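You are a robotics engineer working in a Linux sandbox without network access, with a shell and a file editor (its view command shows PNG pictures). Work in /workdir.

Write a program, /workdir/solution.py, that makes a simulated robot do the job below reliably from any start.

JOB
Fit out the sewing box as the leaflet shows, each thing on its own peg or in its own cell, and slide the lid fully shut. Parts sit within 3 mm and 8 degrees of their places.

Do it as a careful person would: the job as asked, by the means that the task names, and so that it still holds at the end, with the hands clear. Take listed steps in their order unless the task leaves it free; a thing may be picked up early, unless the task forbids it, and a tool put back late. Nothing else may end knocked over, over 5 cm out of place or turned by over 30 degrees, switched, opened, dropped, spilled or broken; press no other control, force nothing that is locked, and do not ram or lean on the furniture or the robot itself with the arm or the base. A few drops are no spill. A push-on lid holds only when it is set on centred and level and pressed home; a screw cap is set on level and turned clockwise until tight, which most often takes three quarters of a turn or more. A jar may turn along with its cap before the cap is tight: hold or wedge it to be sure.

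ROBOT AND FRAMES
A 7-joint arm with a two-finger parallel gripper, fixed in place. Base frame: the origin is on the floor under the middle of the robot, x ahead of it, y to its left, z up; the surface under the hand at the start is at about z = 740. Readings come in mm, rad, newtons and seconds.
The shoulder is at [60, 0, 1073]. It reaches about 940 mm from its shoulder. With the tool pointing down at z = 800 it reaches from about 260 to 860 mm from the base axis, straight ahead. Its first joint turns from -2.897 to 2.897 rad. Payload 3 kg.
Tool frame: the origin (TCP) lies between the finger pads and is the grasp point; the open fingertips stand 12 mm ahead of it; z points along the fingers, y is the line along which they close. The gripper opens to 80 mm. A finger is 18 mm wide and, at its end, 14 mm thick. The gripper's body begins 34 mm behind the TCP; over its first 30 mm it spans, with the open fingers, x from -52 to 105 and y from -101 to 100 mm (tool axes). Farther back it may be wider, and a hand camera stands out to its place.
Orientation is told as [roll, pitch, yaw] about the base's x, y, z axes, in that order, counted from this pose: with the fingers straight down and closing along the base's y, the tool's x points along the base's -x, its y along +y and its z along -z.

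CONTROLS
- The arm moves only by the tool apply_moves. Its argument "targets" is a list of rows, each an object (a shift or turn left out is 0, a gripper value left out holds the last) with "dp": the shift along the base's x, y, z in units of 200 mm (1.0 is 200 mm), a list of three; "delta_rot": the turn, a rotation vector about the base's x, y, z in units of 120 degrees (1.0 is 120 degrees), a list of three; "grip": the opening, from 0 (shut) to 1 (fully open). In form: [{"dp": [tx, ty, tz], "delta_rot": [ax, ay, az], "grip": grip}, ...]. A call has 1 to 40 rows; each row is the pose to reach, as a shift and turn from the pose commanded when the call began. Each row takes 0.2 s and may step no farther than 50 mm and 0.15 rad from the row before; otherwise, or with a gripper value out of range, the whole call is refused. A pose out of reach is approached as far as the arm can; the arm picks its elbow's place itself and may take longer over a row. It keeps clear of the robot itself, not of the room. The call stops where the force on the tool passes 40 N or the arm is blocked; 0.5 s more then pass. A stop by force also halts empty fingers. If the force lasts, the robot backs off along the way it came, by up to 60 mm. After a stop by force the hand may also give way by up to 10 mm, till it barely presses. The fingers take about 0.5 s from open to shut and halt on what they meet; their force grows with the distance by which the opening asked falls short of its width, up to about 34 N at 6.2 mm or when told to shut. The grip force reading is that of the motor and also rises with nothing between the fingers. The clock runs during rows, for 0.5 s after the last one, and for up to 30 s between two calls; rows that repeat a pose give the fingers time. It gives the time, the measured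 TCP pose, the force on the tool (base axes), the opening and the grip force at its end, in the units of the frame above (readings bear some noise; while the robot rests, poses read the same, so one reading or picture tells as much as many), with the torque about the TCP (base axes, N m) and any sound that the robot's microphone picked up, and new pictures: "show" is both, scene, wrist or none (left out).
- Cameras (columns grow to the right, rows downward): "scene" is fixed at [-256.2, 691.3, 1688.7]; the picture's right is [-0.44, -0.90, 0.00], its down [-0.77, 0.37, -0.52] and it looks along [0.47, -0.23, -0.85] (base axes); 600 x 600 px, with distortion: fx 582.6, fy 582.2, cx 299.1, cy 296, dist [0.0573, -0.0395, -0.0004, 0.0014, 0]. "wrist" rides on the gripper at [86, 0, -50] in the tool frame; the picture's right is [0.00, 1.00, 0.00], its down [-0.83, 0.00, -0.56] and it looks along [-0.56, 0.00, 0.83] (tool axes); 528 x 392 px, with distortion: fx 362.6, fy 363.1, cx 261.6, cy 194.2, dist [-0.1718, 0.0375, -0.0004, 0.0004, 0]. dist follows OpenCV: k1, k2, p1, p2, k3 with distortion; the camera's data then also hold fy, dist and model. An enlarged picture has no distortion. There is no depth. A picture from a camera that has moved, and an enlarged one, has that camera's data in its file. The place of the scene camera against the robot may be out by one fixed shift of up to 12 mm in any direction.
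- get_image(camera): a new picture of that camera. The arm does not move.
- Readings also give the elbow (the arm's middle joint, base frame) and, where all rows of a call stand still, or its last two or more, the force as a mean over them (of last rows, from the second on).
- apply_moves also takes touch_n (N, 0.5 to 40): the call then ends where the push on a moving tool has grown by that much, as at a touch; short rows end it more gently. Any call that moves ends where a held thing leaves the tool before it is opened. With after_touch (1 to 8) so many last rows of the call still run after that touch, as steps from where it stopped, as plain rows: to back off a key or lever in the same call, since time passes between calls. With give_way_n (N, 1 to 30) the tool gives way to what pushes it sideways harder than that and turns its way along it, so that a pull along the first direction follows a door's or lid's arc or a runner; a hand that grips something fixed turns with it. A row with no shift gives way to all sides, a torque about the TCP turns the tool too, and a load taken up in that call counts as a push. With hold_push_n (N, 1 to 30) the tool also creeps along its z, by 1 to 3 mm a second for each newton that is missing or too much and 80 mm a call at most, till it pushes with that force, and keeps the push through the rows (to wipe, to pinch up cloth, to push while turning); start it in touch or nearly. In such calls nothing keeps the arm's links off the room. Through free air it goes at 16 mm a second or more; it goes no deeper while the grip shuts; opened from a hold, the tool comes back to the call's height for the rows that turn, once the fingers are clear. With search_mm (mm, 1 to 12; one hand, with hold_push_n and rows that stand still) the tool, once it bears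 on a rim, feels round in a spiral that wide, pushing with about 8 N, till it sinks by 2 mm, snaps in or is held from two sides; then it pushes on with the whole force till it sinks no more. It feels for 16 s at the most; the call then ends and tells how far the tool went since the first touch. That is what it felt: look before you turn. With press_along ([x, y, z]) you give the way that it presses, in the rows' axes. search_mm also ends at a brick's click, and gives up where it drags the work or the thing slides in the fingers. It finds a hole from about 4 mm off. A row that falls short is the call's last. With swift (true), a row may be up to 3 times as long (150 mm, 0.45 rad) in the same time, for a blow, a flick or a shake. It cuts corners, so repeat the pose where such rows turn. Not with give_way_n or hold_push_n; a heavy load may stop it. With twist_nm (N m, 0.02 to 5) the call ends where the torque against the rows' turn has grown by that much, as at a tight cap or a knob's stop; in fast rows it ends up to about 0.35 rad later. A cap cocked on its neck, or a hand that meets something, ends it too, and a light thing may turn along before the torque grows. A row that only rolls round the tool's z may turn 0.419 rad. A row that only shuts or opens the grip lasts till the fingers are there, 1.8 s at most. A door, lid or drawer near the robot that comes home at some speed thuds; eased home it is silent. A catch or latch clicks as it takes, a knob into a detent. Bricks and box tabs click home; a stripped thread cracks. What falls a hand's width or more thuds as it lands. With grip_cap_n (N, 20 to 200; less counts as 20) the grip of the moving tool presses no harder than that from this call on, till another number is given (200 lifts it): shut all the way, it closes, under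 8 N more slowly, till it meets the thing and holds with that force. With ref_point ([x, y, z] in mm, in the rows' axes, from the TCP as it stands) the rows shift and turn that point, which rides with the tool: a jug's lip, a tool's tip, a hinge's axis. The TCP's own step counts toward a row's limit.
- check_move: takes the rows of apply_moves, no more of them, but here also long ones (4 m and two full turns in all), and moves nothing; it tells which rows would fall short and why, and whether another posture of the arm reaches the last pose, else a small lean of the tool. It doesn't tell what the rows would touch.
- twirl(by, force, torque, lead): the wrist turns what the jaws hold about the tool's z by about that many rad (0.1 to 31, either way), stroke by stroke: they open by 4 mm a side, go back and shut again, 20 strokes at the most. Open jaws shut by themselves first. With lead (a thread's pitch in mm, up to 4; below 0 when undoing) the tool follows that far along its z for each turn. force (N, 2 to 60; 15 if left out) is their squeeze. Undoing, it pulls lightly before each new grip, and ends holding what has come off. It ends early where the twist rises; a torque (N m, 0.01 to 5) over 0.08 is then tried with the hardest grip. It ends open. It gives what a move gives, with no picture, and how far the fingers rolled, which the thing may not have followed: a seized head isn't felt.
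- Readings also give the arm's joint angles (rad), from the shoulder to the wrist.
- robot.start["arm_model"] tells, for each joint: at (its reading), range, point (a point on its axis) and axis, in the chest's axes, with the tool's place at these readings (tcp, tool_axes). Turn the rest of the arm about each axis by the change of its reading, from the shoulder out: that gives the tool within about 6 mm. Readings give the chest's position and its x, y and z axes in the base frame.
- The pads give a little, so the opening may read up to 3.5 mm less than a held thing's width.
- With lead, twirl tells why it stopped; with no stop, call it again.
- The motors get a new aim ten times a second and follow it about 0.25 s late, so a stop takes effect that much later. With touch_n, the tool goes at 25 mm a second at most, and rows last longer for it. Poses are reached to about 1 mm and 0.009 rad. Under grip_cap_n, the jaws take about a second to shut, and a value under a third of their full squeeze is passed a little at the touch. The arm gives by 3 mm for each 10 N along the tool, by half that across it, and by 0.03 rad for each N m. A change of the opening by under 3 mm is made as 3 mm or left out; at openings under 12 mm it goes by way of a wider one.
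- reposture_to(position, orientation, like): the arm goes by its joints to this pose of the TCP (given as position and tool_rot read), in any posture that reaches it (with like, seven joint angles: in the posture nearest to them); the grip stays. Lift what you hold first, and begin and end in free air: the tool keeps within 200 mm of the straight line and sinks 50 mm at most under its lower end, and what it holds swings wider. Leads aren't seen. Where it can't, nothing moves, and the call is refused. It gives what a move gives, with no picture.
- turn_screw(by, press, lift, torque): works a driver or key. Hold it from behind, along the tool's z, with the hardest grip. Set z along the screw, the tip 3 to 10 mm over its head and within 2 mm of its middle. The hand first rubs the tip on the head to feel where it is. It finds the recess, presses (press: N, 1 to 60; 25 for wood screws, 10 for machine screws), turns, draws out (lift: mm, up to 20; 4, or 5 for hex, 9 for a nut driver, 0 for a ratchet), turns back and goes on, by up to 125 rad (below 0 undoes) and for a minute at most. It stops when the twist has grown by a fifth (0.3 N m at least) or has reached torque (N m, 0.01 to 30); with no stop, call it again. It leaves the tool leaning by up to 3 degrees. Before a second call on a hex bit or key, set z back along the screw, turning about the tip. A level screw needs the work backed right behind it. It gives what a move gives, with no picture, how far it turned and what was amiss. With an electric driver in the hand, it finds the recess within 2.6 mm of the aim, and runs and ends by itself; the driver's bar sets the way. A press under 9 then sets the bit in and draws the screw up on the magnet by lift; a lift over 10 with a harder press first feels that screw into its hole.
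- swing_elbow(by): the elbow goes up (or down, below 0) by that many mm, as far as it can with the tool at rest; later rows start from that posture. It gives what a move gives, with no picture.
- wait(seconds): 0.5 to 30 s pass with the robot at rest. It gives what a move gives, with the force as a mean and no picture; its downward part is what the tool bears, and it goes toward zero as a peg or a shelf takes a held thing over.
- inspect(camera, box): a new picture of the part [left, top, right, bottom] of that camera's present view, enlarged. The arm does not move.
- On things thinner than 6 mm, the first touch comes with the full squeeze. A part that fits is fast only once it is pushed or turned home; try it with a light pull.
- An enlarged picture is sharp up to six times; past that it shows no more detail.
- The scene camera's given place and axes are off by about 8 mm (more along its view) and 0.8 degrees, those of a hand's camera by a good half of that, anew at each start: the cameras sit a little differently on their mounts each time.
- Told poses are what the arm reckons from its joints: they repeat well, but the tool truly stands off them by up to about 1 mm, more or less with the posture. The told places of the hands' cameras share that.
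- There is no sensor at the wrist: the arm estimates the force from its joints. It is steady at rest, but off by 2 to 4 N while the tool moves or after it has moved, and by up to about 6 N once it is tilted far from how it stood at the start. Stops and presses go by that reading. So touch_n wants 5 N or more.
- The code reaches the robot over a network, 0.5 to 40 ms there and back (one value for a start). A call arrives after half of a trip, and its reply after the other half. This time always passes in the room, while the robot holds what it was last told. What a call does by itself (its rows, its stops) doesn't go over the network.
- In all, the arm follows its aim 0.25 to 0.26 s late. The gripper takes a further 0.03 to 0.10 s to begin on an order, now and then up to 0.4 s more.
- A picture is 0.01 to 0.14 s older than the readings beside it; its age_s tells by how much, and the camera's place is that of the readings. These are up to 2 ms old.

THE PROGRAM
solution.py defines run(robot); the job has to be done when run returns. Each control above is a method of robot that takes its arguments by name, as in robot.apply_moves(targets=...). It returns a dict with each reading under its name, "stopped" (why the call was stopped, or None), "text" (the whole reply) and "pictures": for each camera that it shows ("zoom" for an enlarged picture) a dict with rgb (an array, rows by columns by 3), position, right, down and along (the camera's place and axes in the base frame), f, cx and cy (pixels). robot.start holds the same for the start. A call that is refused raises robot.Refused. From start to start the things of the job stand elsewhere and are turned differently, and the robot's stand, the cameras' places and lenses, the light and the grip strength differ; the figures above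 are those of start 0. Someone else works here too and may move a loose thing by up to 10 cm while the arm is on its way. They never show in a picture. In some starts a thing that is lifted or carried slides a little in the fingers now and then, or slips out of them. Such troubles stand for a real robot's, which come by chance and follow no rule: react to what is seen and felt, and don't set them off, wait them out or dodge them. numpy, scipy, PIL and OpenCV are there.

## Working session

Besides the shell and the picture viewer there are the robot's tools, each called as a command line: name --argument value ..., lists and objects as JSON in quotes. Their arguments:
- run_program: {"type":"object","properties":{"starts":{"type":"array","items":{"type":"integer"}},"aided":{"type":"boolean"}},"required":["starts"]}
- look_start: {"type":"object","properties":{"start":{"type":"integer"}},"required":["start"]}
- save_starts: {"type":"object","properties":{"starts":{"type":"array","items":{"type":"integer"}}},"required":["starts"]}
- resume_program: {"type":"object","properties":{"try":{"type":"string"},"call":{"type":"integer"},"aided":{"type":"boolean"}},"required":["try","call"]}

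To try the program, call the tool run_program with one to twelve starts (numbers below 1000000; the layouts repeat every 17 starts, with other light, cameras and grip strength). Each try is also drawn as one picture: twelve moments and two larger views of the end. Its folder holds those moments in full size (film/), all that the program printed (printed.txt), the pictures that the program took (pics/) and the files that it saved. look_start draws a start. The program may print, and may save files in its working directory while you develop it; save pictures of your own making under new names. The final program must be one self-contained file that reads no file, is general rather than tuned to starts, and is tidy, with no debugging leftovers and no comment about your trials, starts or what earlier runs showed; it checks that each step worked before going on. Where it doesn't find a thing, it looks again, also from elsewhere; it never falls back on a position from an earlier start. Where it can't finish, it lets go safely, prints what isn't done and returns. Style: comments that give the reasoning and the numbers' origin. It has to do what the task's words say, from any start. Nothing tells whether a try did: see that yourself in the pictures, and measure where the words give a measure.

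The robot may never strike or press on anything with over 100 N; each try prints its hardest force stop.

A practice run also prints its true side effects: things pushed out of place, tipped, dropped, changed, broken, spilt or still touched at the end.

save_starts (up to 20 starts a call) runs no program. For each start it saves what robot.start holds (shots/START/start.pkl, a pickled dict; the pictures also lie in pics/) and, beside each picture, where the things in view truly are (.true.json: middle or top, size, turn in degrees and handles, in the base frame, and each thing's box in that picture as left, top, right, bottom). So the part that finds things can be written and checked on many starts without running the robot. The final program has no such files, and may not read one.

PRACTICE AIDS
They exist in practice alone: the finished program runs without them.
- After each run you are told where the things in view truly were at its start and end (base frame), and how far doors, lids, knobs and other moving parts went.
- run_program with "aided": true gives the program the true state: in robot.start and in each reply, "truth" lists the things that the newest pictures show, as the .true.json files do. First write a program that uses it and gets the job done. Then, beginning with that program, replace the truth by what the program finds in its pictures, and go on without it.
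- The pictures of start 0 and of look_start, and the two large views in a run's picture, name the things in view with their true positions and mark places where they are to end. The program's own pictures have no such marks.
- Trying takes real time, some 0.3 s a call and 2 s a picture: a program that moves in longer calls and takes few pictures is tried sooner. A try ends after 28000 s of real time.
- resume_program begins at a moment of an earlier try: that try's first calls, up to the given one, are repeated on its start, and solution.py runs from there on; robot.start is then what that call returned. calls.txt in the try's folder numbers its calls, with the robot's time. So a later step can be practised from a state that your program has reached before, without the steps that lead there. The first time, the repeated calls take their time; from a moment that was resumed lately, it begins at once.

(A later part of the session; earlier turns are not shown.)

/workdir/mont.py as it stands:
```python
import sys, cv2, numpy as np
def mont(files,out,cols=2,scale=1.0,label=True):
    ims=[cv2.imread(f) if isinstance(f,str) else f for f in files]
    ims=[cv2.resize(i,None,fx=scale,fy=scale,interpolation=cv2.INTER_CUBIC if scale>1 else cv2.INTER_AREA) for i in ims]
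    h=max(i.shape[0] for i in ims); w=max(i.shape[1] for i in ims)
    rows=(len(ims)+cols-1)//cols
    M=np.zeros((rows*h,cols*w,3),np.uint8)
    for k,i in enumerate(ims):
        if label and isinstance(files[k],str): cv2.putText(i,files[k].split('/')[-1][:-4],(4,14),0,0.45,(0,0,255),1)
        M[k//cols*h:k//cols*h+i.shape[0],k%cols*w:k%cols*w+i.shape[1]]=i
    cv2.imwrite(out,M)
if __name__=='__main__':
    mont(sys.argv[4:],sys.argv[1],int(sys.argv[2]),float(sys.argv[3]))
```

View /workdir/v/a.png

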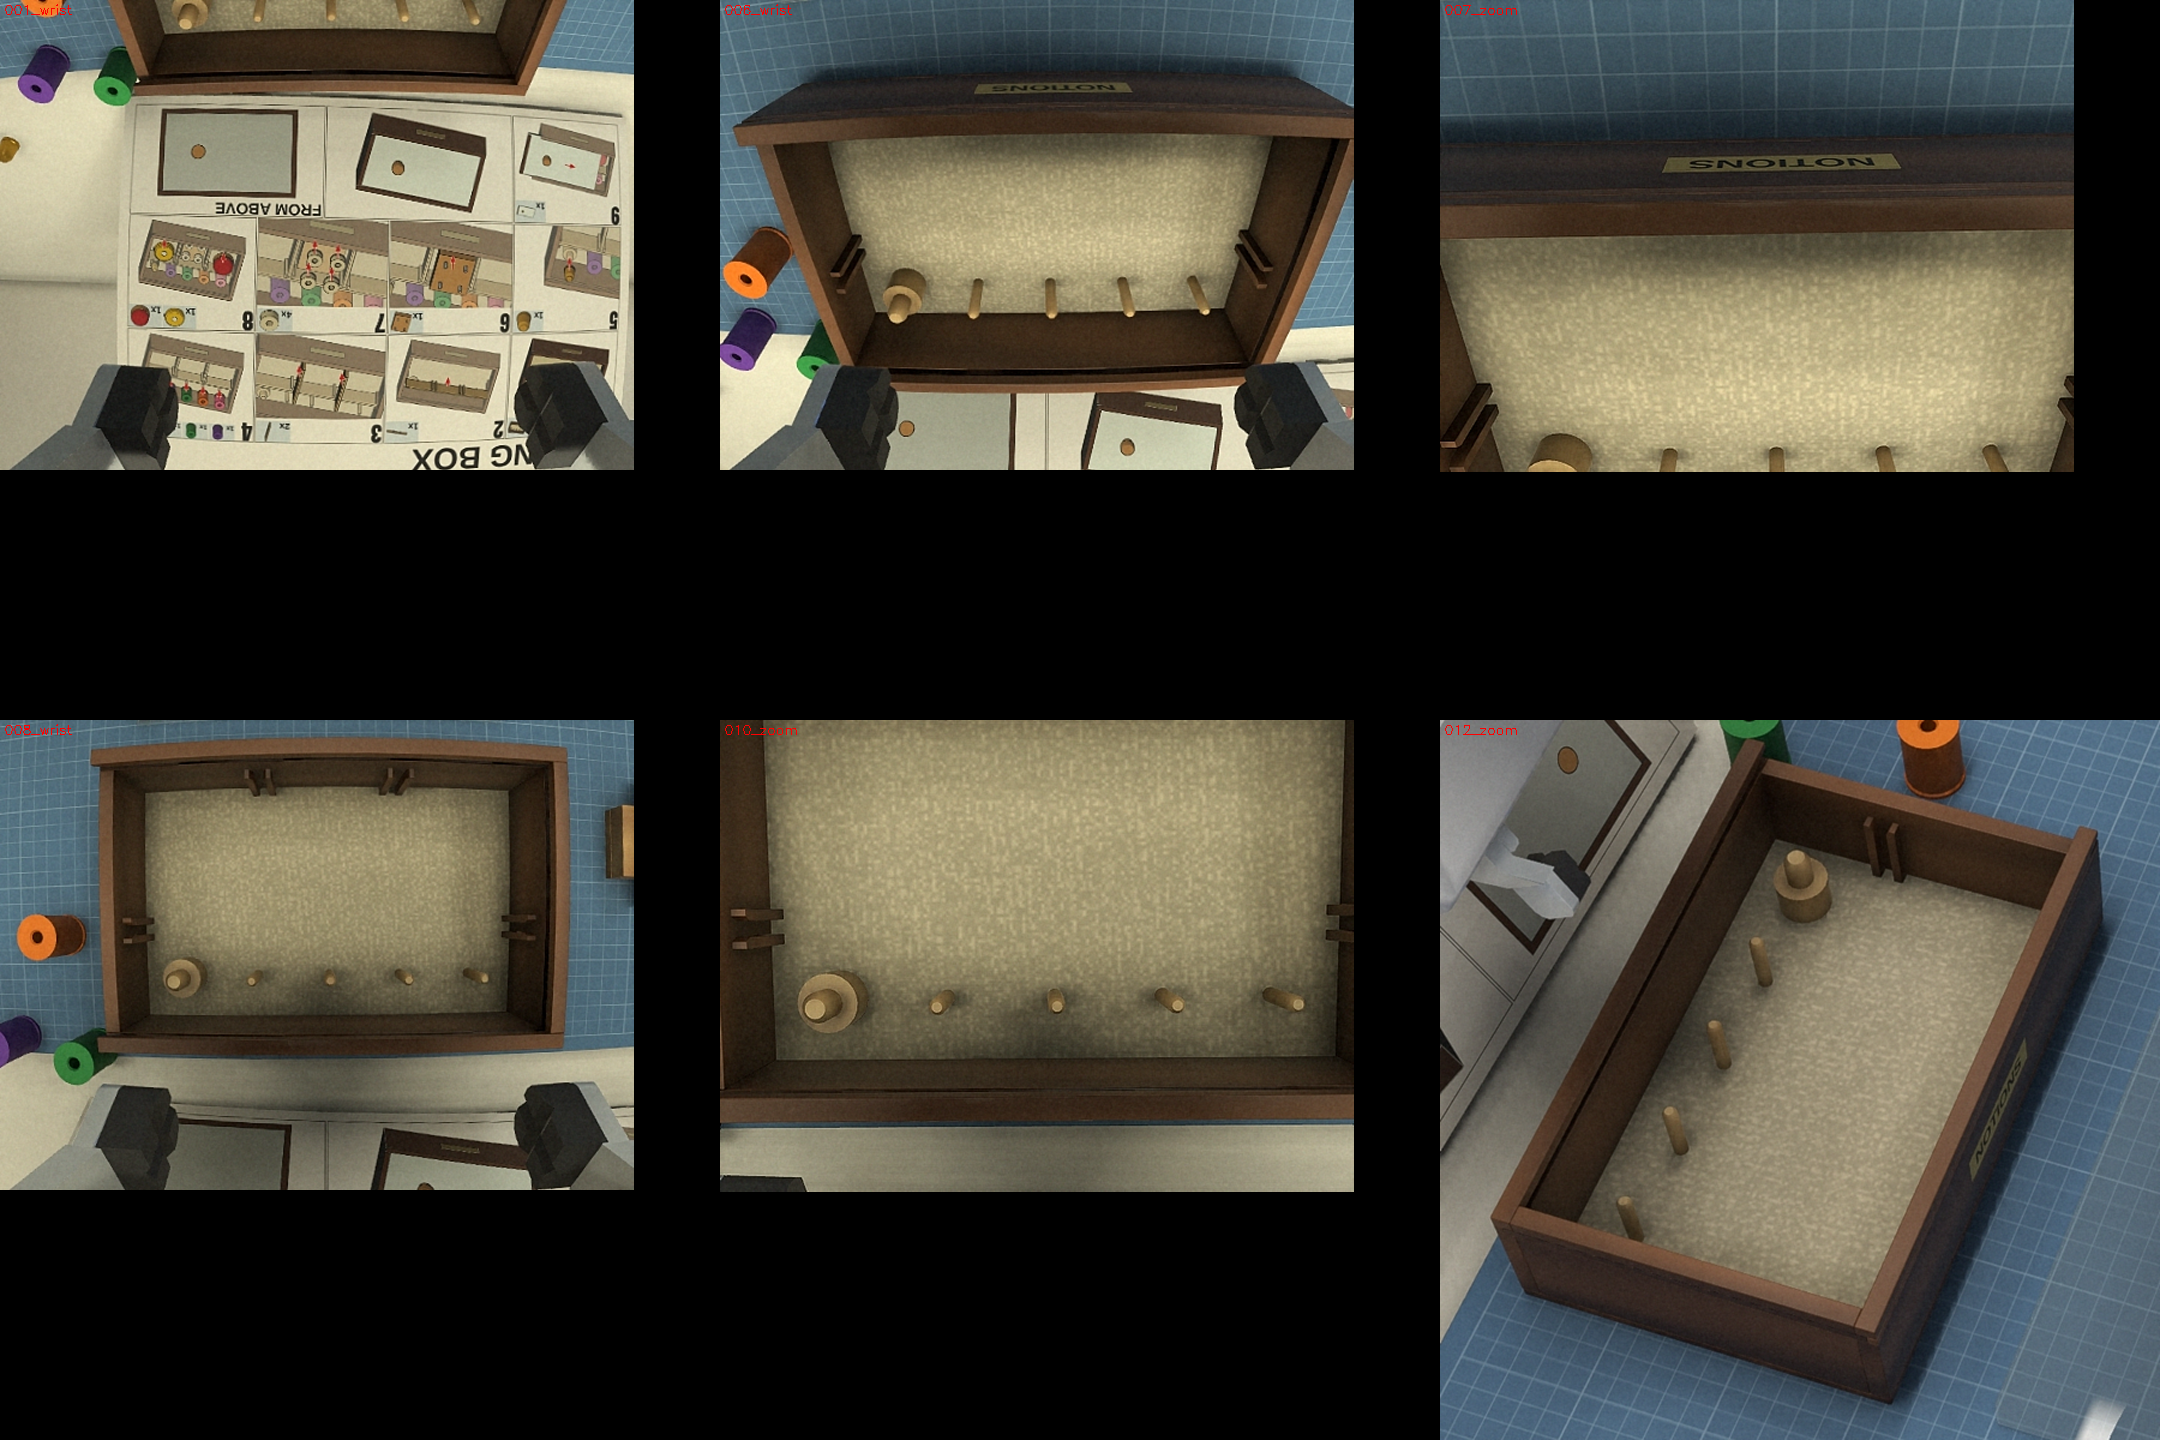

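View /workdir/v/b.png

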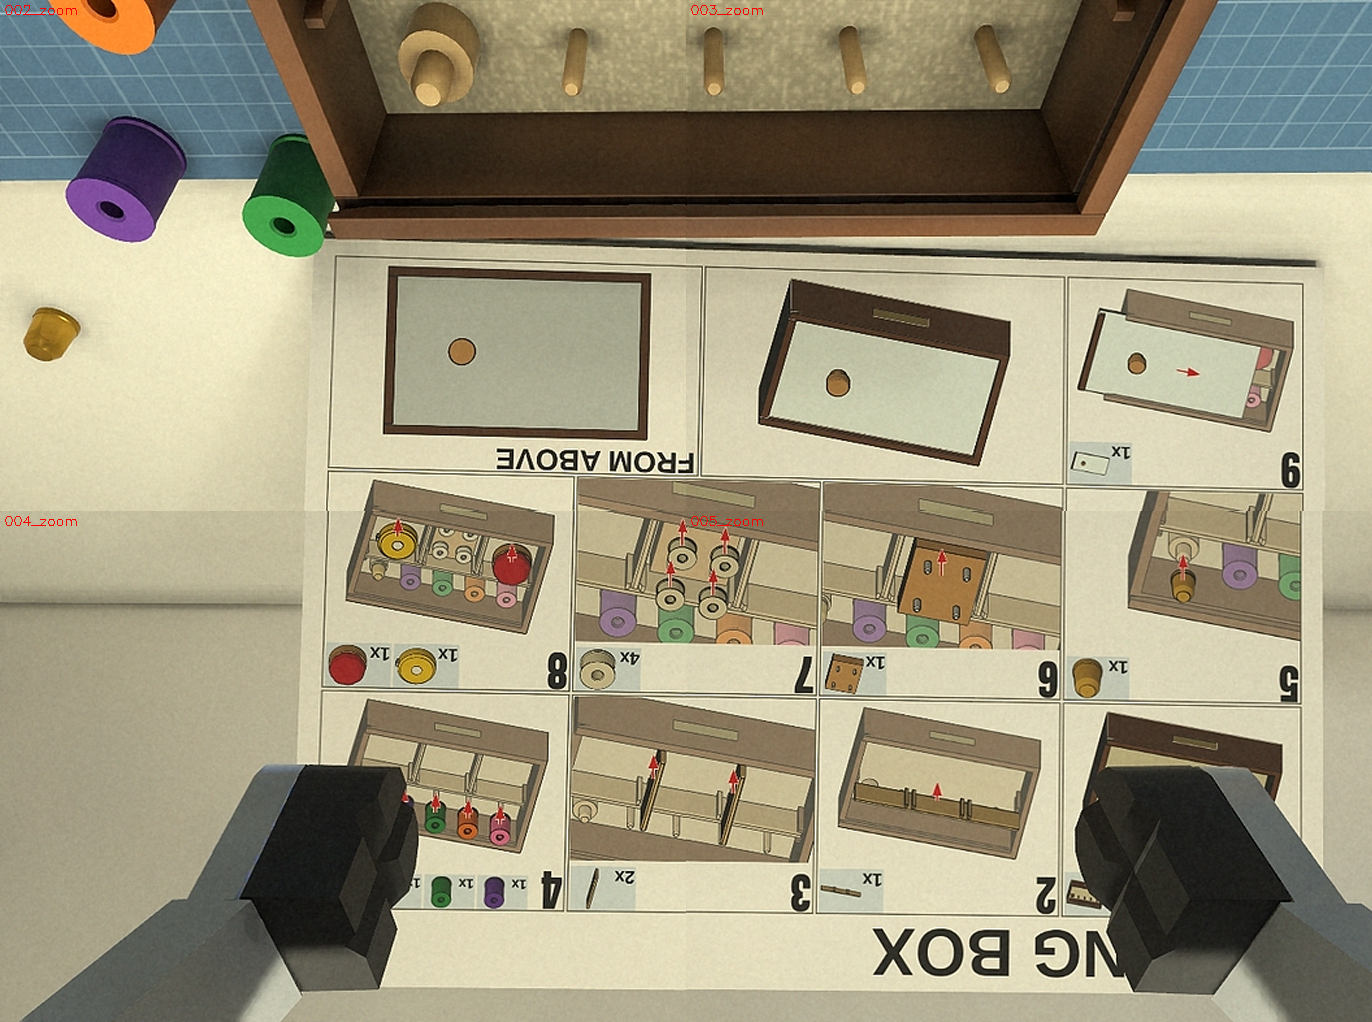

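```bash
cd /workdir; mkdir -p exp; cat > exp/base.py <<'EOF'
import numpy as np, pickle, time
from scipy.spatial.transform import Rotation as Rot
R0=np.diag([-1.,1,-1])
def ori(yaw,pitch=0,roll=0):
    return Rot.from_euler('xyz',[roll,pitch,yaw],degrees=True).as_matrix()@R0
class A:
    def __init__(s,robot):
        s.r=robot; s.log=[]; s.upd(robot.start)
    def upd(s,r):
        if 'position' in r:
            s.last=r; s.p=np.array(r['position'],float); s.R=Rot.from_euler('xyz',r['tool_rot']).as_matrix()@R0
        for c,pic in r.get('pictures',{}).items():
            s.log.append((c,pic,s.p.copy(),s.R.copy(),s.last['gripper_width']))
        return r
    def go(s,q,R=None,grip=None,hold=0,step=45,**k):
        R=s.R if R is None else R
        q=np.array(q,float); rv=Rot.from_matrix(R@s.R.T).as_rotvec()
        n=int(max(np.linalg.norm(q-s.p)/step,np.linalg.norm(rv)/0.14))+1
        rows=[{'dp':list((q-s.p)*i/n/200),'delta_rot':list(rv*i/n/np.radians(120))} for i in range(1,n+1)]
        rows+=[dict(rows[-1])]*hold
        if grip is not None:
            for r in rows: r['grip']=grip/80
        r=s.upd(s.r.apply_moves(targets=rows,**k))
        s.err=(np.round(s.p-q,2),np.round(Rot.from_matrix(s.R@R.T).as_rotvec()*1000,1))
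        return r
    def look(s,pt,yaw,pitch,d,**k):
        R=ori(yaw,pitch); cam=np.array(pt)-R@np.array([-.5623,0,.827])*d
        return s.go(cam-R@np.array([85.5,0,-50]),R,hold=2,**k)
    def zoom(s,pt,half,cam='wrist'):
        if cam=='wrist':
            c=s.p+s.R@np.array([85.5,0,-50]); M=s.R@np.array([[0,1,0],[-.827,0,-.5623],[-.5623,0,.827]]).T; P=s.r.start['pictures']['wrist']
        else:
            P=s.r.start['pictures']['scene']; c=P['position']; M=np.array([P['right'],P['down'],P['along']]).T
        x=(np.array(pt)-c)@M; u=x[:2]/x[2]; u=u*(1+P['dist'][0]*u@u+P['dist'][1]*(u@u)**2)*P['f']+[P['cx'],P['cy']]
        h=half/x[2]*P['f']; H,W=P['rgb'].shape[:2]; hv=h*H/W
        u[0]=np.clip(u[0],h,W-h); u[1]=np.clip(u[1],hv,H-hv)
        return s.upd(s.r.inspect(camera=cam,box=[max(0,int(u[0]-h)),max(0,int(u[1]-hv)),min(W,int(u[0]+h)),min(H,int(u[1]+hv))]))
    def pic(s,cam='wrist'): return s.upd(s.r.get_image(camera=cam))
    def save(s): pickle.dump(s.log,open('log.pkl','wb'))
EOF
cat > exp/e1.py <<'EOF'
def run(robot):
    a=A(robot)
    c=np.array([352,571,0.]); u=np.array([.7071,-.7071,0]); v=np.array([.7071,.7071,0])
    B=lambda x,y,z:c+u*x+v*y+[0,0,z]
    t=time.time()
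    a.go(B(0,-150,1050),ori(45))
    for yaw,pitch,d in [(45,0,270),(45,20,280),(-30,0,270),(-30,25,280),(90,10,270),(135,0,270),(135,30,270),(180,30,280),(225,34,280),(225,15,290)]:
        r=a.look(B(0,0,780),yaw,pitch,d); print(yaw,pitch,a.err,r['stopped'],r['joint angles'])
        a.pic()
        if (yaw,pitch) in [(45,0),(-30,0),(135,0),(225,34),(225,15)]:
            for x,y in [(-70,-40),(70,-40),(-70,40),(70,40)]:
                a.zoom(B(x,y,785),75)
    print('time',time.time()-t)
    # precision of small moves
    q=B(0,-100,900); R=ori(45)
    a.go(B(0,-100,1000),ori(135));a.go(q,R); print(a.err)
    for i in range(4):
        a.go(q,R); print(' settle',a.err,a.last['ft_force'])
    for d in ([0.3,0,0],[0,0.5,0],[0,0,-30],[0,0,-5],[-1,0,0],[0,0,30]):
        q=q+d
        for i in range(3):
            a.go(q,R); print(d,a.err,a.last['ft_force'])
    print('time',time.time()-t)
    a.save()
EOF
cat exp/base.py exp/e1.py > solution.py
python3 -c "
import pickle, numpy as np, cv2
from mont import mont
ims=[]
for s in range(17):
    d=pickle.load(open(f'shots/{s}/start.pkl','rb'))
    w=d['pictures']['wrist']; m=d['arm_model']; R=np.array(m['tool_axes']).T
    print(s,np.round((w['position']-d['position'])@R,1),np.round(w['along']@R,4),np.round(w['right']@R,4),w['cx'],w['cy'])
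    ims.append(w['rgb'][:,:,::-1].copy())
mont(ims[1:],'v/a.png',4,0.8)
"
```

```text
0 [ 85.4   0.3 -50. ] [-0.5628  0.0009  0.8266] [ 4.e-04  1.e+00 -9.e-04] 261.6 194.2
1 [ 86.    1.1 -50. ] [-5.618e-01  6.000e-04  8.273e-01] [2.e-03 1.e+00 7.e-04] 261.6 194.2
2 [ 85.6  -0.4 -50.1] [-5.606e-01  4.000e-04  8.281e-01] [0.0024 1.     0.0011] 261.6 194.2
3 [ 85.3   0.5 -49.9] [-5.622e-01  8.000e-04  8.269e-01] [ 8.e-04  1.e+00 -4.e-04] 261.6 194.2
4 [ 86.9  -0.9 -50.2] [-5.617e-01 -4.000e-04  8.274e-01] [-1.5e-03  1.0e+00 -7.0e-04] 261.6 194.2
5 [ 85.9  -1.2 -49.8] [-0.5625  0.      0.8267] [-1.1e-03  1.0e+00 -7.0e-04] 261.6 194.2
6 [ 85.5   0.5 -49.9] [-5.617e-01 -2.000e-04  8.273e-01] [-1.3e-03  1.0e+00 -5.0e-04] 261.6 194.2
7 [ 86.7  -0.6 -50. ] [-0.5616  0.0013  0.8275] [-4.0e-04  1.0e+00 -1.9e-03] 261.6 194.2
8 [ 85.3   0.5 -50.1] [-0.5622 -0.      0.827 ] [6.e-04 1.e+00 6.e-04] 261.6 194.2
9 [ 86.2  -0.6 -50. ] [-5.615e-01  7.000e-04  8.276e-01] [ 9.e-04  1.e+00 -2.e-04] 261.6 194.2
10 [ 86.2  -0.9 -50.1] [-5.626e-01 -6.000e-04  8.268e-01] [-8.e-04  1.e+00  1.e-04] 261.6 194.2
11 [ 85.6   1.  -49.8] [-0.5625 -0.001   0.8267] [-4.e-04  1.e+00  9.e-04] 261.6 194.2
12 [ 87.2  -0.4 -49.7] [-5.626e-01  4.000e-04  8.268e-01] [-3.e-04  1.e+00 -7.e-04] 261.6 194.2
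13 [ 85.5  -1.1 -49.9] [-5.612e-01 -5.000e-04  8.277e-01] [-2.e-04  1.e+00  5.e-04] 261.6 194.2
14 [ 87.5  -0.3 -50.1] [-5.607e-01  8.000e-04  8.281e-01] [2.4e-03 1.0e+00 7.0e-04] 261.6 194.2
15 [ 85.5   0.1 -49.9] [-5.628e-01  5.000e-04  8.267e-01] [-1.e-04  1.e+00 -8.e-04] 261.6 194.2
16 [ 86.8  -0.6 -49.8] [-5.613e-01 -7.000e-04  8.276e-01] [-3.e-04  1.e+00  7.e-04] 261.6 194.2
```

run_program --starts '[0]'

```text
start 0: the program ran to its end; ended at 46 s after 65 calls; force stops 0; side effects: none; picture: runs/004_start0/film.png
truly, at the start (base frame, mm): walnut sewing box middle [352.0, 571.0, 778.0], turned -45.0 degrees; long divider middle [45.0, 808.0, 757.0], turned -136.0 degrees; short divider middle [147.0, 719.0, 772.0], turned 45.0 degrees; short divider middle [183.0, 684.0, 772.0], turned 45.0 degrees; pink silk reel middle [584.0, 426.0, 766.0], turned -177.0 degrees; orange silk reel middle [483.0, 467.0, 766.0], turned 160.0 degrees; green silk reel middle [521.0, 532.0, 766.0], turned 132.0 degrees; purple silk reel middle [556.0, 488.0, 766.0], turned 133.0 degrees; brass thimble middle [694.0, 485.0, 750.0], turned -154.0 degrees; bobbin block middle [44.0, 526.0, 763.0], turned -111.0 degrees; cream bobbin middle [477.0, 342.0, 755.0], turned -30.0 degrees; cream bobbin middle [364.0, 229.0, 755.0], turned -158.0 degrees; cream bobbin middle [277.0, 282.0, 755.0], turned 14.0 degrees; cream bobbin middle [321.0, 257.0, 755.0], turned 167.0 degrees; red pincushion middle [-68.0, 618.0, 767.0], turned -21.0 degrees; round tape measure middle [465.0, 176.0, 758.0], turned 50.0 degrees
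truly, at the end (base frame, mm): walnut sewing box middle [352.0, 571.0, 778.0], turned -45.0 degrees; long divider middle [45.0, 808.0, 757.0], turned -136.0 degrees; short divider middle [147.0, 719.0, 772.0], turned 45.0 degrees; short divider middle [183.0, 684.0, 772.0], turned 45.0 degrees; pink silk reel middle [584.0, 426.0, 766.0], turned -177.0 degrees; orange silk reel middle [483.0, 467.0, 766.0], turned 160.0 degrees; green silk reel middle [521.0, 532.0, 766.0], turned 132.0 degrees; purple silk reel middle [556.0, 488.0, 766.0], turned 133.0 degrees; brass thimble middle [694.0, 485.0, 750.0], turned -154.0 degrees; bobbin block middle [44.0, 526.0, 763.0], turned -111.0 degrees; cream bobbin middle [364.0, 229.0, 755.0], turned -158.0 degrees; cream bobbin middle [277.0, 282.0, 755.0], turned 14.0 degrees; cream bobbin middle [321.0, 257.0, 755.0], turned 167.0 degrees; red pincushion middle [-68.0, 618.0, 767.0], turned -21.0 degrees; clear sliding lid middle [225.0, 439.0, 760.0], turned -45.0 degrees; blue project board middle [290.0, 508.0, 744.0], turned -45.0 degrees
-1.223]
135 30 (array([-0.15, -0.05,  0.27]), array([0.4, 0.4, 3.8])) None [1.037, 0.583, 0.293, 1.534, -0.623, 1.379, -0.826]
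180 30 (array([-0.43,  0.1 ,  0.09]), array([-1.7, -5.4,  0.6])) None [0.892, 0.318, 0.368, 1.984, -0.85, 0.866, -1.339]
225 34 (array([ 0.62, -0.68,  0.45]), array([-1. ,  1. , -1.8])) None [0.696, 0.183, 0.36, 2.276, -1.07, 0.23, -1.895]
225 15 (array([-0.64,  0.36, -0.44]), array([0.1, 2.6, 3.7])) None [0.567, 0.396, 0.571, 1.911, -0.454, 0.686, -2.531]
time 31.270931720733643
(array([ 0.21, -0.19,  0.4 ]), array([-0. ,  7.1,  3.6]))
 settle (array([ 0.01, -0.19,  0.4 ]), array([-4.9,  0.7, -3.4])) [-1.1, -0.3, -0.7]
 settle (array([ 0.01,  0.01, -0.5 ]), array([ 3.5, -3.5,  5.6])) [-1.4, -1.1, 0.2]
 settle (array([ 0.01, -0.09, -0.7 ]), array([-0.7,  6.4, -2.4])) [-1.1, 0.0, 0.4]
 settle (array([-0.19,  1.01,  0.6 ]), array([ 5.7, -7.1, -0.4])) [-0.8, -0.6, -0.4]
[0.3, 0, 0] (array([ 0.21, -0.29,  0.2 ]), array([ 0. ,  5.7, -0.4])) [-1.6, 0.1, -0.7]
[0.3, 0, 0] (array([ 0.01, -0.49, -0.6 ]), array([-3.5, -3.5,  0.6])) [-1.3, -0.3, 0.1]
[0.3, 0, 0] (array([-0.09, -0.29,  0.6 ]), array([-3.5, -3.5,  0.6])) [-0.9, -0.7, 0.1]
[0, 0.5, 0] (array([ 0.61,  0.71, -0.5 ]), array([ 0.7,  4.9, -0.4])) [-1.1, -0.9, 0.1]
[0, 0.5, 0] (array([ 0.01, -0.09,  0.7 ]), array([ 1.4,  4.2, -0.4])) [-1.1, -1.1, -0.6]
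[0, 0.5, 0] (array([-0.79,  0.41, -0.3 ]), array([ 5. , -7.8,  0.6])) [-1.0, 0.5, 0.3]
[0, 0, -30] (array([ 0.51, -0.09, -0.3 ]), array([-6.4,  6.4, -0.4])) [-1.7, 0.0, -0.5]
[0, 0, -30] (array([ 0.21, -0.59,  0.  ]), array([ 2.8,  2.8, -0.4])) [-1.1, 0.1, 0.0]
[0, 0, -30] (array([-0.59, -0.19,  0.2 ]), array([-0.7, -6.4, -0.4])) [-1.9, 0.1, 0.4]
[0, 0, -5] (array([-0.19,  0.41, -0.1 ]), array([ 2.8,  2.8, -0.4])) [-1.7, 0.1, 0.8]
[0, 0, -5] (array([0.51, 0.21, 0.1 ]), array([-1.4, -5.7, -0.4])) [-1.9, 0.3, 1.6]
[0, 0, -5] (array([-0.09,  0.01,  0.1 ]), array([ 4.2,  1.4, -0.4])) [-1.2, 0.0, 0.1]
[-1, 0, 0] (array([-0.19,  0.21, -0.3 ]), array([-6.4,  6.4, -0.4])) [-1.5, 0.2, -0.6]
[-1, 0, 0] (array([ 0.91, -0.09,  0.  ]), array([ 0. , -7.1,  0.6])) [-1.4, -0.9, -1.3]
[-1, 0, 0] (array([-0.69, -0.69,  0.1 ]), array([ 4.2,  1.4, -0.4])) [-0.8, -0.7, -1.4]
[0, 0, 30] (array([-0.39,  0.21, -0.4 ]), array([ 0. ,  2.8, -0.4])) [-1.7, -0.1, -1.1]
[0, 0, 30] (array([ 0.31, -0.19,  0.3 ]), array([-6.4, -3.5,  1.6])) [-1.4, 0.3, -1.4]
[0, 0, 30] (array([-0.49,  0.21,  0.3 ]), array([ 5. , -0.7,  1.6])) [-1.6, -0.1, -0.4]
time 46.721210956573486
```

View /workdir/v/a.png

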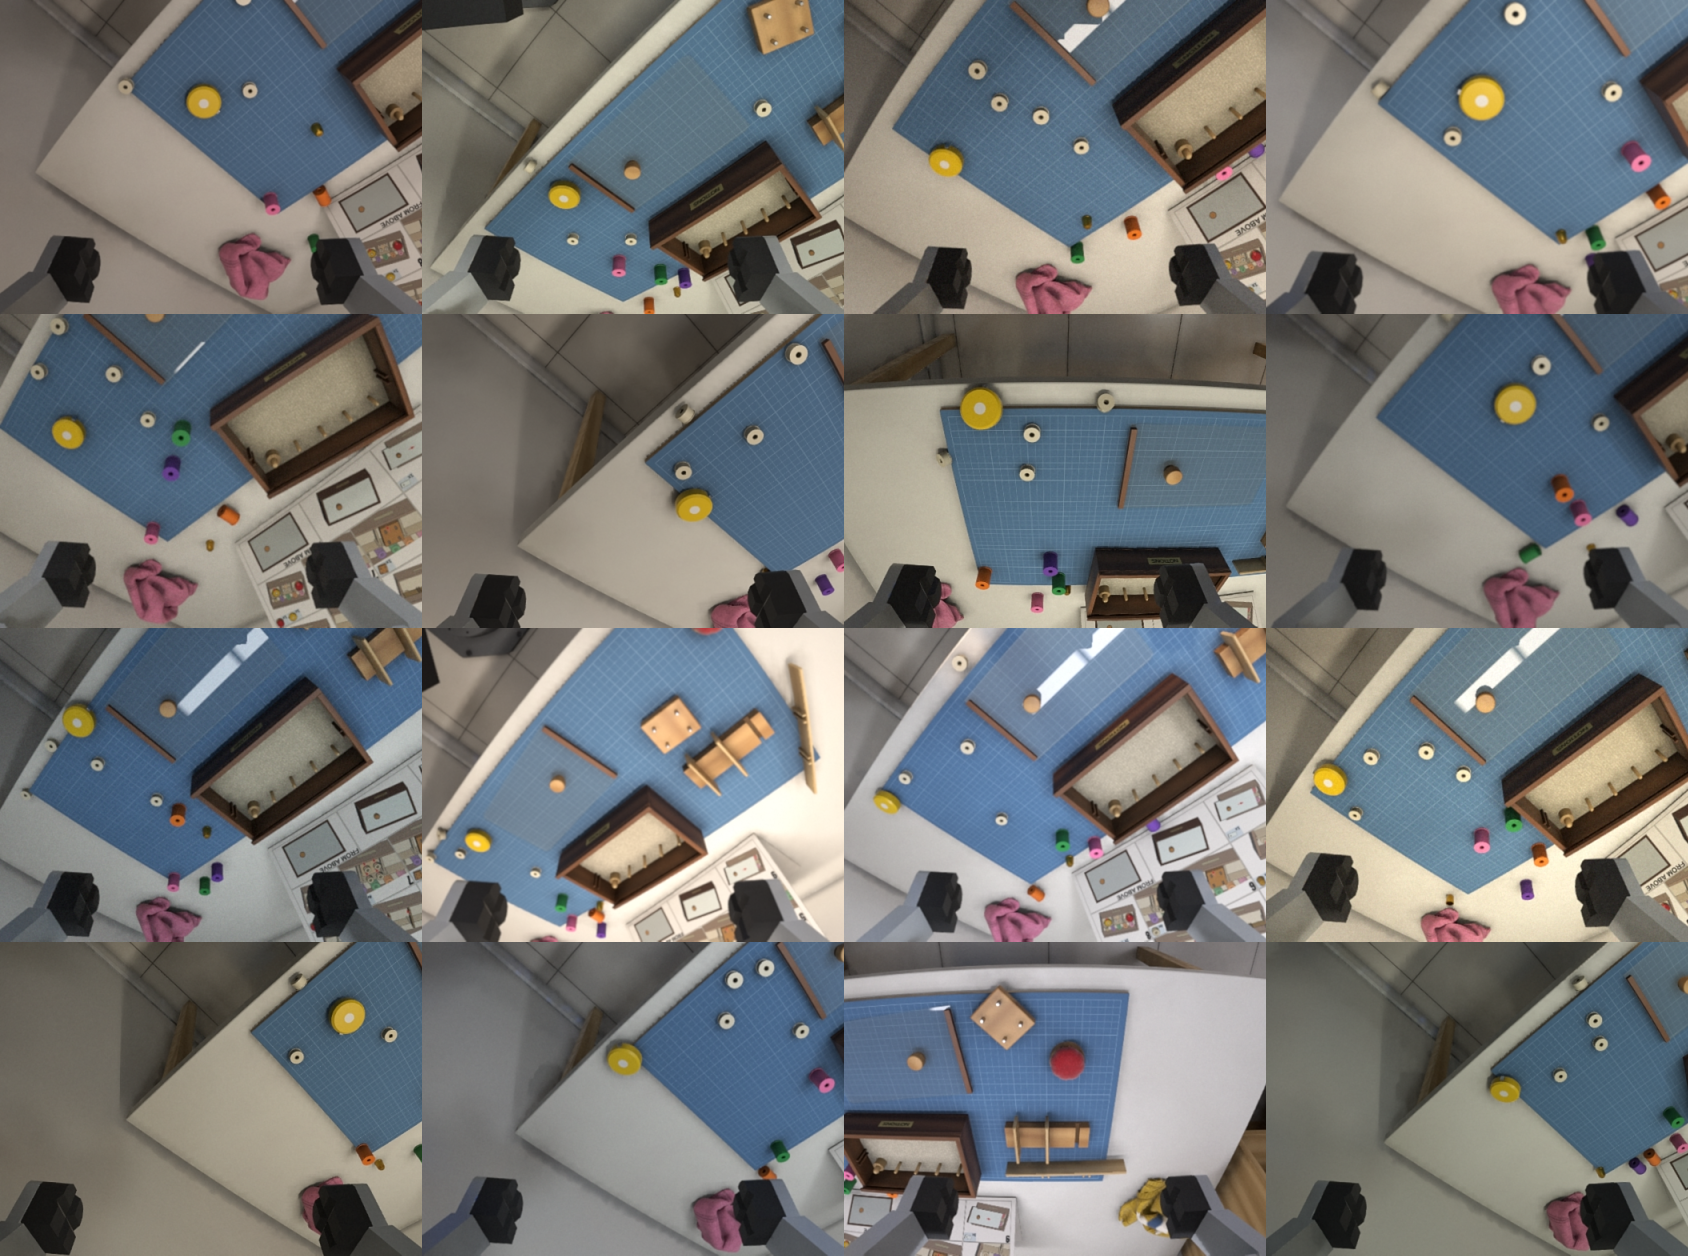

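```bash
cd /workdir; ls runs/004_start0; python3 -c "
import pickle, numpy as np
L=pickle.load(open('runs/004_start0/log.pkl','rb'))
for c,pic,p,R,w in L:
    if c=='wrist': print(np.round((pic['position']-p)@R,2),np.round(pic['along']@R,4),np.round(pic['right']@R,4),pic['age_s'], np.round(pic['position']-p-R@[86,0,-50],2))
"
cat > exp/e2.py <<'EOF'
def run(robot):
    a=A(robot)
    c=np.array([352,571,0.]); u=np.array([.7071,-.7071,0]); v=np.array([.7071,.7071,0])
    B=lambda x,y,z:c+u*x+v*y+[0,0,z]
    q=B(0,-100,900); R=ori(45)
    a.go(q,R); print(a.err)
    cmd=np.zeros(6); p0=a.p.copy(); R_=a.R.copy()
    def step(d,n=1,**k):
        nonlocal cmd
        d=np.array(d,float); cmd=cmd+d
        r=a.upd(robot.apply_moves(targets=[{'dp':list(d[:3]/200),'delta_rot':list(d[3:]/1000/np.radians(120))}]*n,**k))
        m=np.r_[a.p-p0,Rot.from_matrix(a.R@R_.T).as_rotvec()*1000]
        print(np.round(cmd,1),'err',np.round(m-cmd,1),np.round(r['joint angles'],3),r['clock'])
    np.set_printoptions(suppress=True,linewidth=200)
    for i in range(3): step([0]*6)
    for i in range(8): step([0.2,0,0,0,0,0])
    for i in range(8): step([-0.2,0,0,0,0,0])
    for i in range(6): step([0,0,0,0,2,0])
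    for i in range(6): step([0,0,0,0,-2,0])
    for i in range(4): step([0,0,0,0,0,2])
    for i in range(6): step([0,0,-3,0,0,0])
    for i in range(3): step([0,0,-3,0,0,0],touch_n=6)
    for i in range(3): step([0,0,3,0,0,0],n=5)
    for i in range(3): step([0,0,-3,0,0,0],give_way_n=5)
EOF
cat exp/base.py exp/e2.py > solution.py
```

```text
calls.txt
film
film.png
log.pkl
pics
printed.txt
solution.py
[ 85.4   0.3 -50. ] [-5.626e-01  6.000e-04  8.268e-01] [ 5.e-04  1.e+00 -5.e-04] 0.025 [0.6 0.3 0. ]
[ 85.18  -0.33 -50.07] [-0.5623 -0.      0.8269] [-7.e-04  1.e+00 -4.e-04] 0.035 [0.82 0.35 0.07]
[ 85.27  -0.28 -50.49] [-5.628e-01 -7.000e-04  8.267e-01] [-8.e-04  1.e+00  4.e-04] 0.03 [0.81 0.4  0.21]
[ 85.65   1.32 -49.9 ] [-0.5631  0.0011  0.8264] [ 1.300e-03  9.999e-01 -4.000e-04] 0.027 [ 0.96  0.97 -0.1 ]
[ 85.24   1.05 -50.19] [-5.624e-01  3.000e-04  8.268e-01] [-0.0000e+00  1.0001e+00 -5.0000e-04] 0.034 [ 1.19  0.52 -0.15]
[ 86.03  -1.34 -49.79] [-0.5635  0.      0.8262] [7.e-04 1.e+00 4.e-04] 0.021 [ 1.33 -0.06 -0.2 ]
[ 86.62  -1.03 -49.7 ] [-0.5624 -0.0009  0.8269] [-2.e-04  1.e+00  8.e-04] 0.016 [ 1.17  0.29 -0.3 ]
[ 86.08  -0.87 -50.33] [-0.5615 -0.0014  0.8275] [-7.0e-04  1.0e+00  1.2e-03] 0.045 [0.54 0.69 0.33]
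[ 86.53  -0.22 -49.73] [-0.5618 -0.0012  0.8273] [-0.      1.      0.0014] 0.039 [0.59 0.22 0.03]
[ 86.79   0.27 -49.61] [-5.622e-01 -6.000e-04  8.270e-01] [-1.e-04  1.e+00  6.e-04] 0.043 [0.81 0.42 0.12]
[ 87.17   0.13 -49.87] [-5.615e-01  8.000e-04  8.275e-01] [ 1.e-04  1.e+00 -9.e-04] 0.026 [0.91 0.73 0.17]
```

run_program --starts '[0]'

```text
start 0: the program ran to its end; ended at 40 s after 51 calls; force stops 0; side effects: none; picture: runs/005_start0/film.png
truly, at the start (base frame, mm): walnut sewing box middle [352.0, 571.0, 778.0], turned -45.0 degrees; long divider middle [45.0, 808.0, 757.0], turned -136.0 degrees; short divider middle [147.0, 719.0, 772.0], turned 45.0 degrees; short divider middle [183.0, 684.0, 772.0], turned 45.0 degrees; pink silk reel middle [584.0, 426.0, 766.0], turned -177.0 degrees; orange silk reel middle [483.0, 467.0, 766.0], turned 160.0 degrees; green silk reel middle [521.0, 532.0, 766.0], turned 132.0 degrees; purple silk reel middle [556.0, 488.0, 766.0], turned 133.0 degrees; brass thimble middle [694.0, 485.0, 750.0], turned -154.0 degrees; bobbin block middle [44.0, 526.0, 763.0], turned -111.0 degrees; cream bobbin middle [477.0, 342.0, 755.0], turned -30.0 degrees; cream bobbin middle [364.0, 229.0, 755.0], turned -158.0 degrees; cream bobbin middle [277.0, 282.0, 755.0], turned 14.0 degrees; cream bobbin middle [321.0, 257.0, 755.0], turned 167.0 degrees; red pincushion middle [-68.0, 618.0, 767.0], turned -21.0 degrees; round tape measure middle [465.0, 176.0, 758.0], turned 50.0 degrees
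truly, at the end (base frame, mm): walnut sewing box middle [352.0, 571.0, 778.0], turned -45.0 degrees; long divider middle [45.0, 808.0, 757.0], turned -136.0 degrees; short divider middle [147.0, 719.0, 772.0], turned 45.0 degrees; short divider middle [183.0, 684.0, 772.0], turned 45.0 degrees; orange silk reel middle [483.0, 467.0, 766.0], turned 160.0 degrees; green silk reel middle [521.0, 532.0, 766.0], turned 132.0 degrees; purple silk reel middle [556.0, 488.0, 766.0], turned 133.0 degrees; brass thimble middle [694.0, 485.0, 750.0], turned -154.0 degrees; bobbin block middle [44.0, 526.0, 763.0], turned -111.0 degrees; cream bobbin middle [364.0, 229.0, 755.0], turned -158.0 degrees; cream bobbin middle [277.0, 282.0, 755.0], turned 14.0 degrees; cream bobbin middle [321.0, 257.0, 755.0], turned 167.0 degrees; red pincushion middle [-68.0, 618.0, 767.0], turned -21.0 degrees; clear sliding lid middle [225.0, 439.0, 760.0], turned -45.0 degrees; blue project board middle [290.0, 508.0, 744.0], turned -45.0 degrees; divider holder middle [147.0, 719.0, 758.0], turned -45.0 degrees
. 0.] err [ 0.8 -0.8  0.2 -1.4  0.8 -2. ] [ 0.892  0.258  0.26   2.229 -0.099  0.667  0.436] 23.4
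[0. 0. 0. 0. 0. 0.] err [ 0.8 -0.8  0.2 -1.4  2.8 -2. ] [ 0.894  0.257  0.26   2.229 -0.099  0.667  0.436] 24.1
[0. 0. 0. 0. 0. 2.] err [ 0.8 -0.8  0.2 -1.4  2.8 -4. ] [ 0.892  0.257  0.26   2.229 -0.099  0.667  0.436] 24.8
[0. 0. 0. 0. 0. 4.] err [ 0.8 -0.8  0.2 -1.4  2.8 -6. ] [ 0.894  0.257  0.26   2.229 -0.099  0.667  0.436] 25.5
[0. 0. 0. 0. 0. 6.] err [ 0.2 -0.6  0.2 -4.9 -2.1 -2. ] [ 0.897  0.258  0.258  2.229 -0.108  0.668  0.442] 26.2
[0. 0. 0. 0. 0. 8.] err [ 0.4 -0.7  0.2 -4.2 -1.4 -4. ] [ 0.895  0.257  0.258  2.229 -0.108  0.668  0.44 ] 26.9
[ 0.  0. -3.  0.  0.  8.] err [ 0.2 -0.4  0.8 -4.2 -1.4 -4. ] [ 0.897  0.262  0.257  2.229 -0.11   0.663  0.442] 27.6
[ 0.  0. -6.  0.  0.  8.] err [ 0.4 -0.4  0.3 -4.2 -1.4 -4. ] [ 0.897  0.271  0.257  2.231 -0.113  0.654  0.443] 28.3
[ 0.  0. -9.  0.  0.  8.] err [ 0.5 -0.2  0.1 -4.2 -1.4 -4. ] [ 0.899  0.276  0.255  2.231 -0.117  0.649  0.447] 29.1
[  0.   0. -12.   0.   0.   8.] err [ 0.2 -0.4  0.5 -4.2 -1.4 -4. ] [ 0.899  0.281  0.253  2.231 -0.119  0.644  0.449] 29.8
[  0.   0. -15.   0.   0.   8.] err [ 0.1 -0.1  0.6 -4.2 -1.4 -4. ] [ 0.899  0.288  0.253  2.231 -0.122  0.637  0.45 ] 30.5
[  0.   0. -18.   0.   0.   8.] err [ 0.3 -0.1  0.8 -4.2 -1.4 -4. ] [ 0.901  0.295  0.251  2.232 -0.126  0.63   0.452] 31.2
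[  0.   0. -21.   0.   0.   8.] err [ 0.3 -0.3  0.6 -4.2 -1.4 -4. ] [ 0.901  0.3    0.25   2.232 -0.129  0.623  0.454] 31.9
[  0.   0. -24.   0.   0.   8.] err [ 0.4 -0.2  0.6 -4.2 -1.4 -4. ] [ 0.902  0.307  0.248  2.232 -0.131  0.618  0.457] 32.6
[  0.   0. -27.   0.   0.   8.] err [ 0.2 -0.2  0.6 -4.2 -1.4 -4. ] [ 0.904  0.314  0.248  2.232 -0.134  0.611  0.459] 33.3
[  0.   0. -24.   0.   0.   8.] err [ 0.1 -0.2  0.1 -4.2 -1.4 -4. ] [ 0.902  0.309  0.248  2.232 -0.133  0.616  0.457] 34.8
[  0.   0. -21.   0.   0.   8.] err [ 0.2  0.1  0.2 -4.2 -1.4 -4. ] [ 0.901  0.302  0.25   2.231 -0.129  0.623  0.456] 36.3
[  0.   0. -18.   0.   0.   8.] err [ 0.2 -0.1  1.  -4.2 -1.4 -4. ] [ 0.899  0.295  0.253  2.231 -0.126  0.63   0.454] 37.8
[  0.   0. -21.   0.   0.   8.] err [ 0.2  0.1  0.1 -4.2 -1.4 -4. ] [ 0.901  0.302  0.251  2.231 -0.129  0.623  0.456] 38.5
[  0.   0. -24.   0.   0.   8.] err [ 0.1 -0.2  0.2 -4.2 -1.4 -4. ] [ 0.902  0.309  0.25   2.231 -0.133  0.618  0.457] 39.2
[  0.   0. -27.   0.   0.   8.] err [ 0.3 -0.1  0.1 -4.2 -1.4 -4. ] [ 0.902  0.316  0.248  2.231 -0.136  0.611  0.461] 39.9
```

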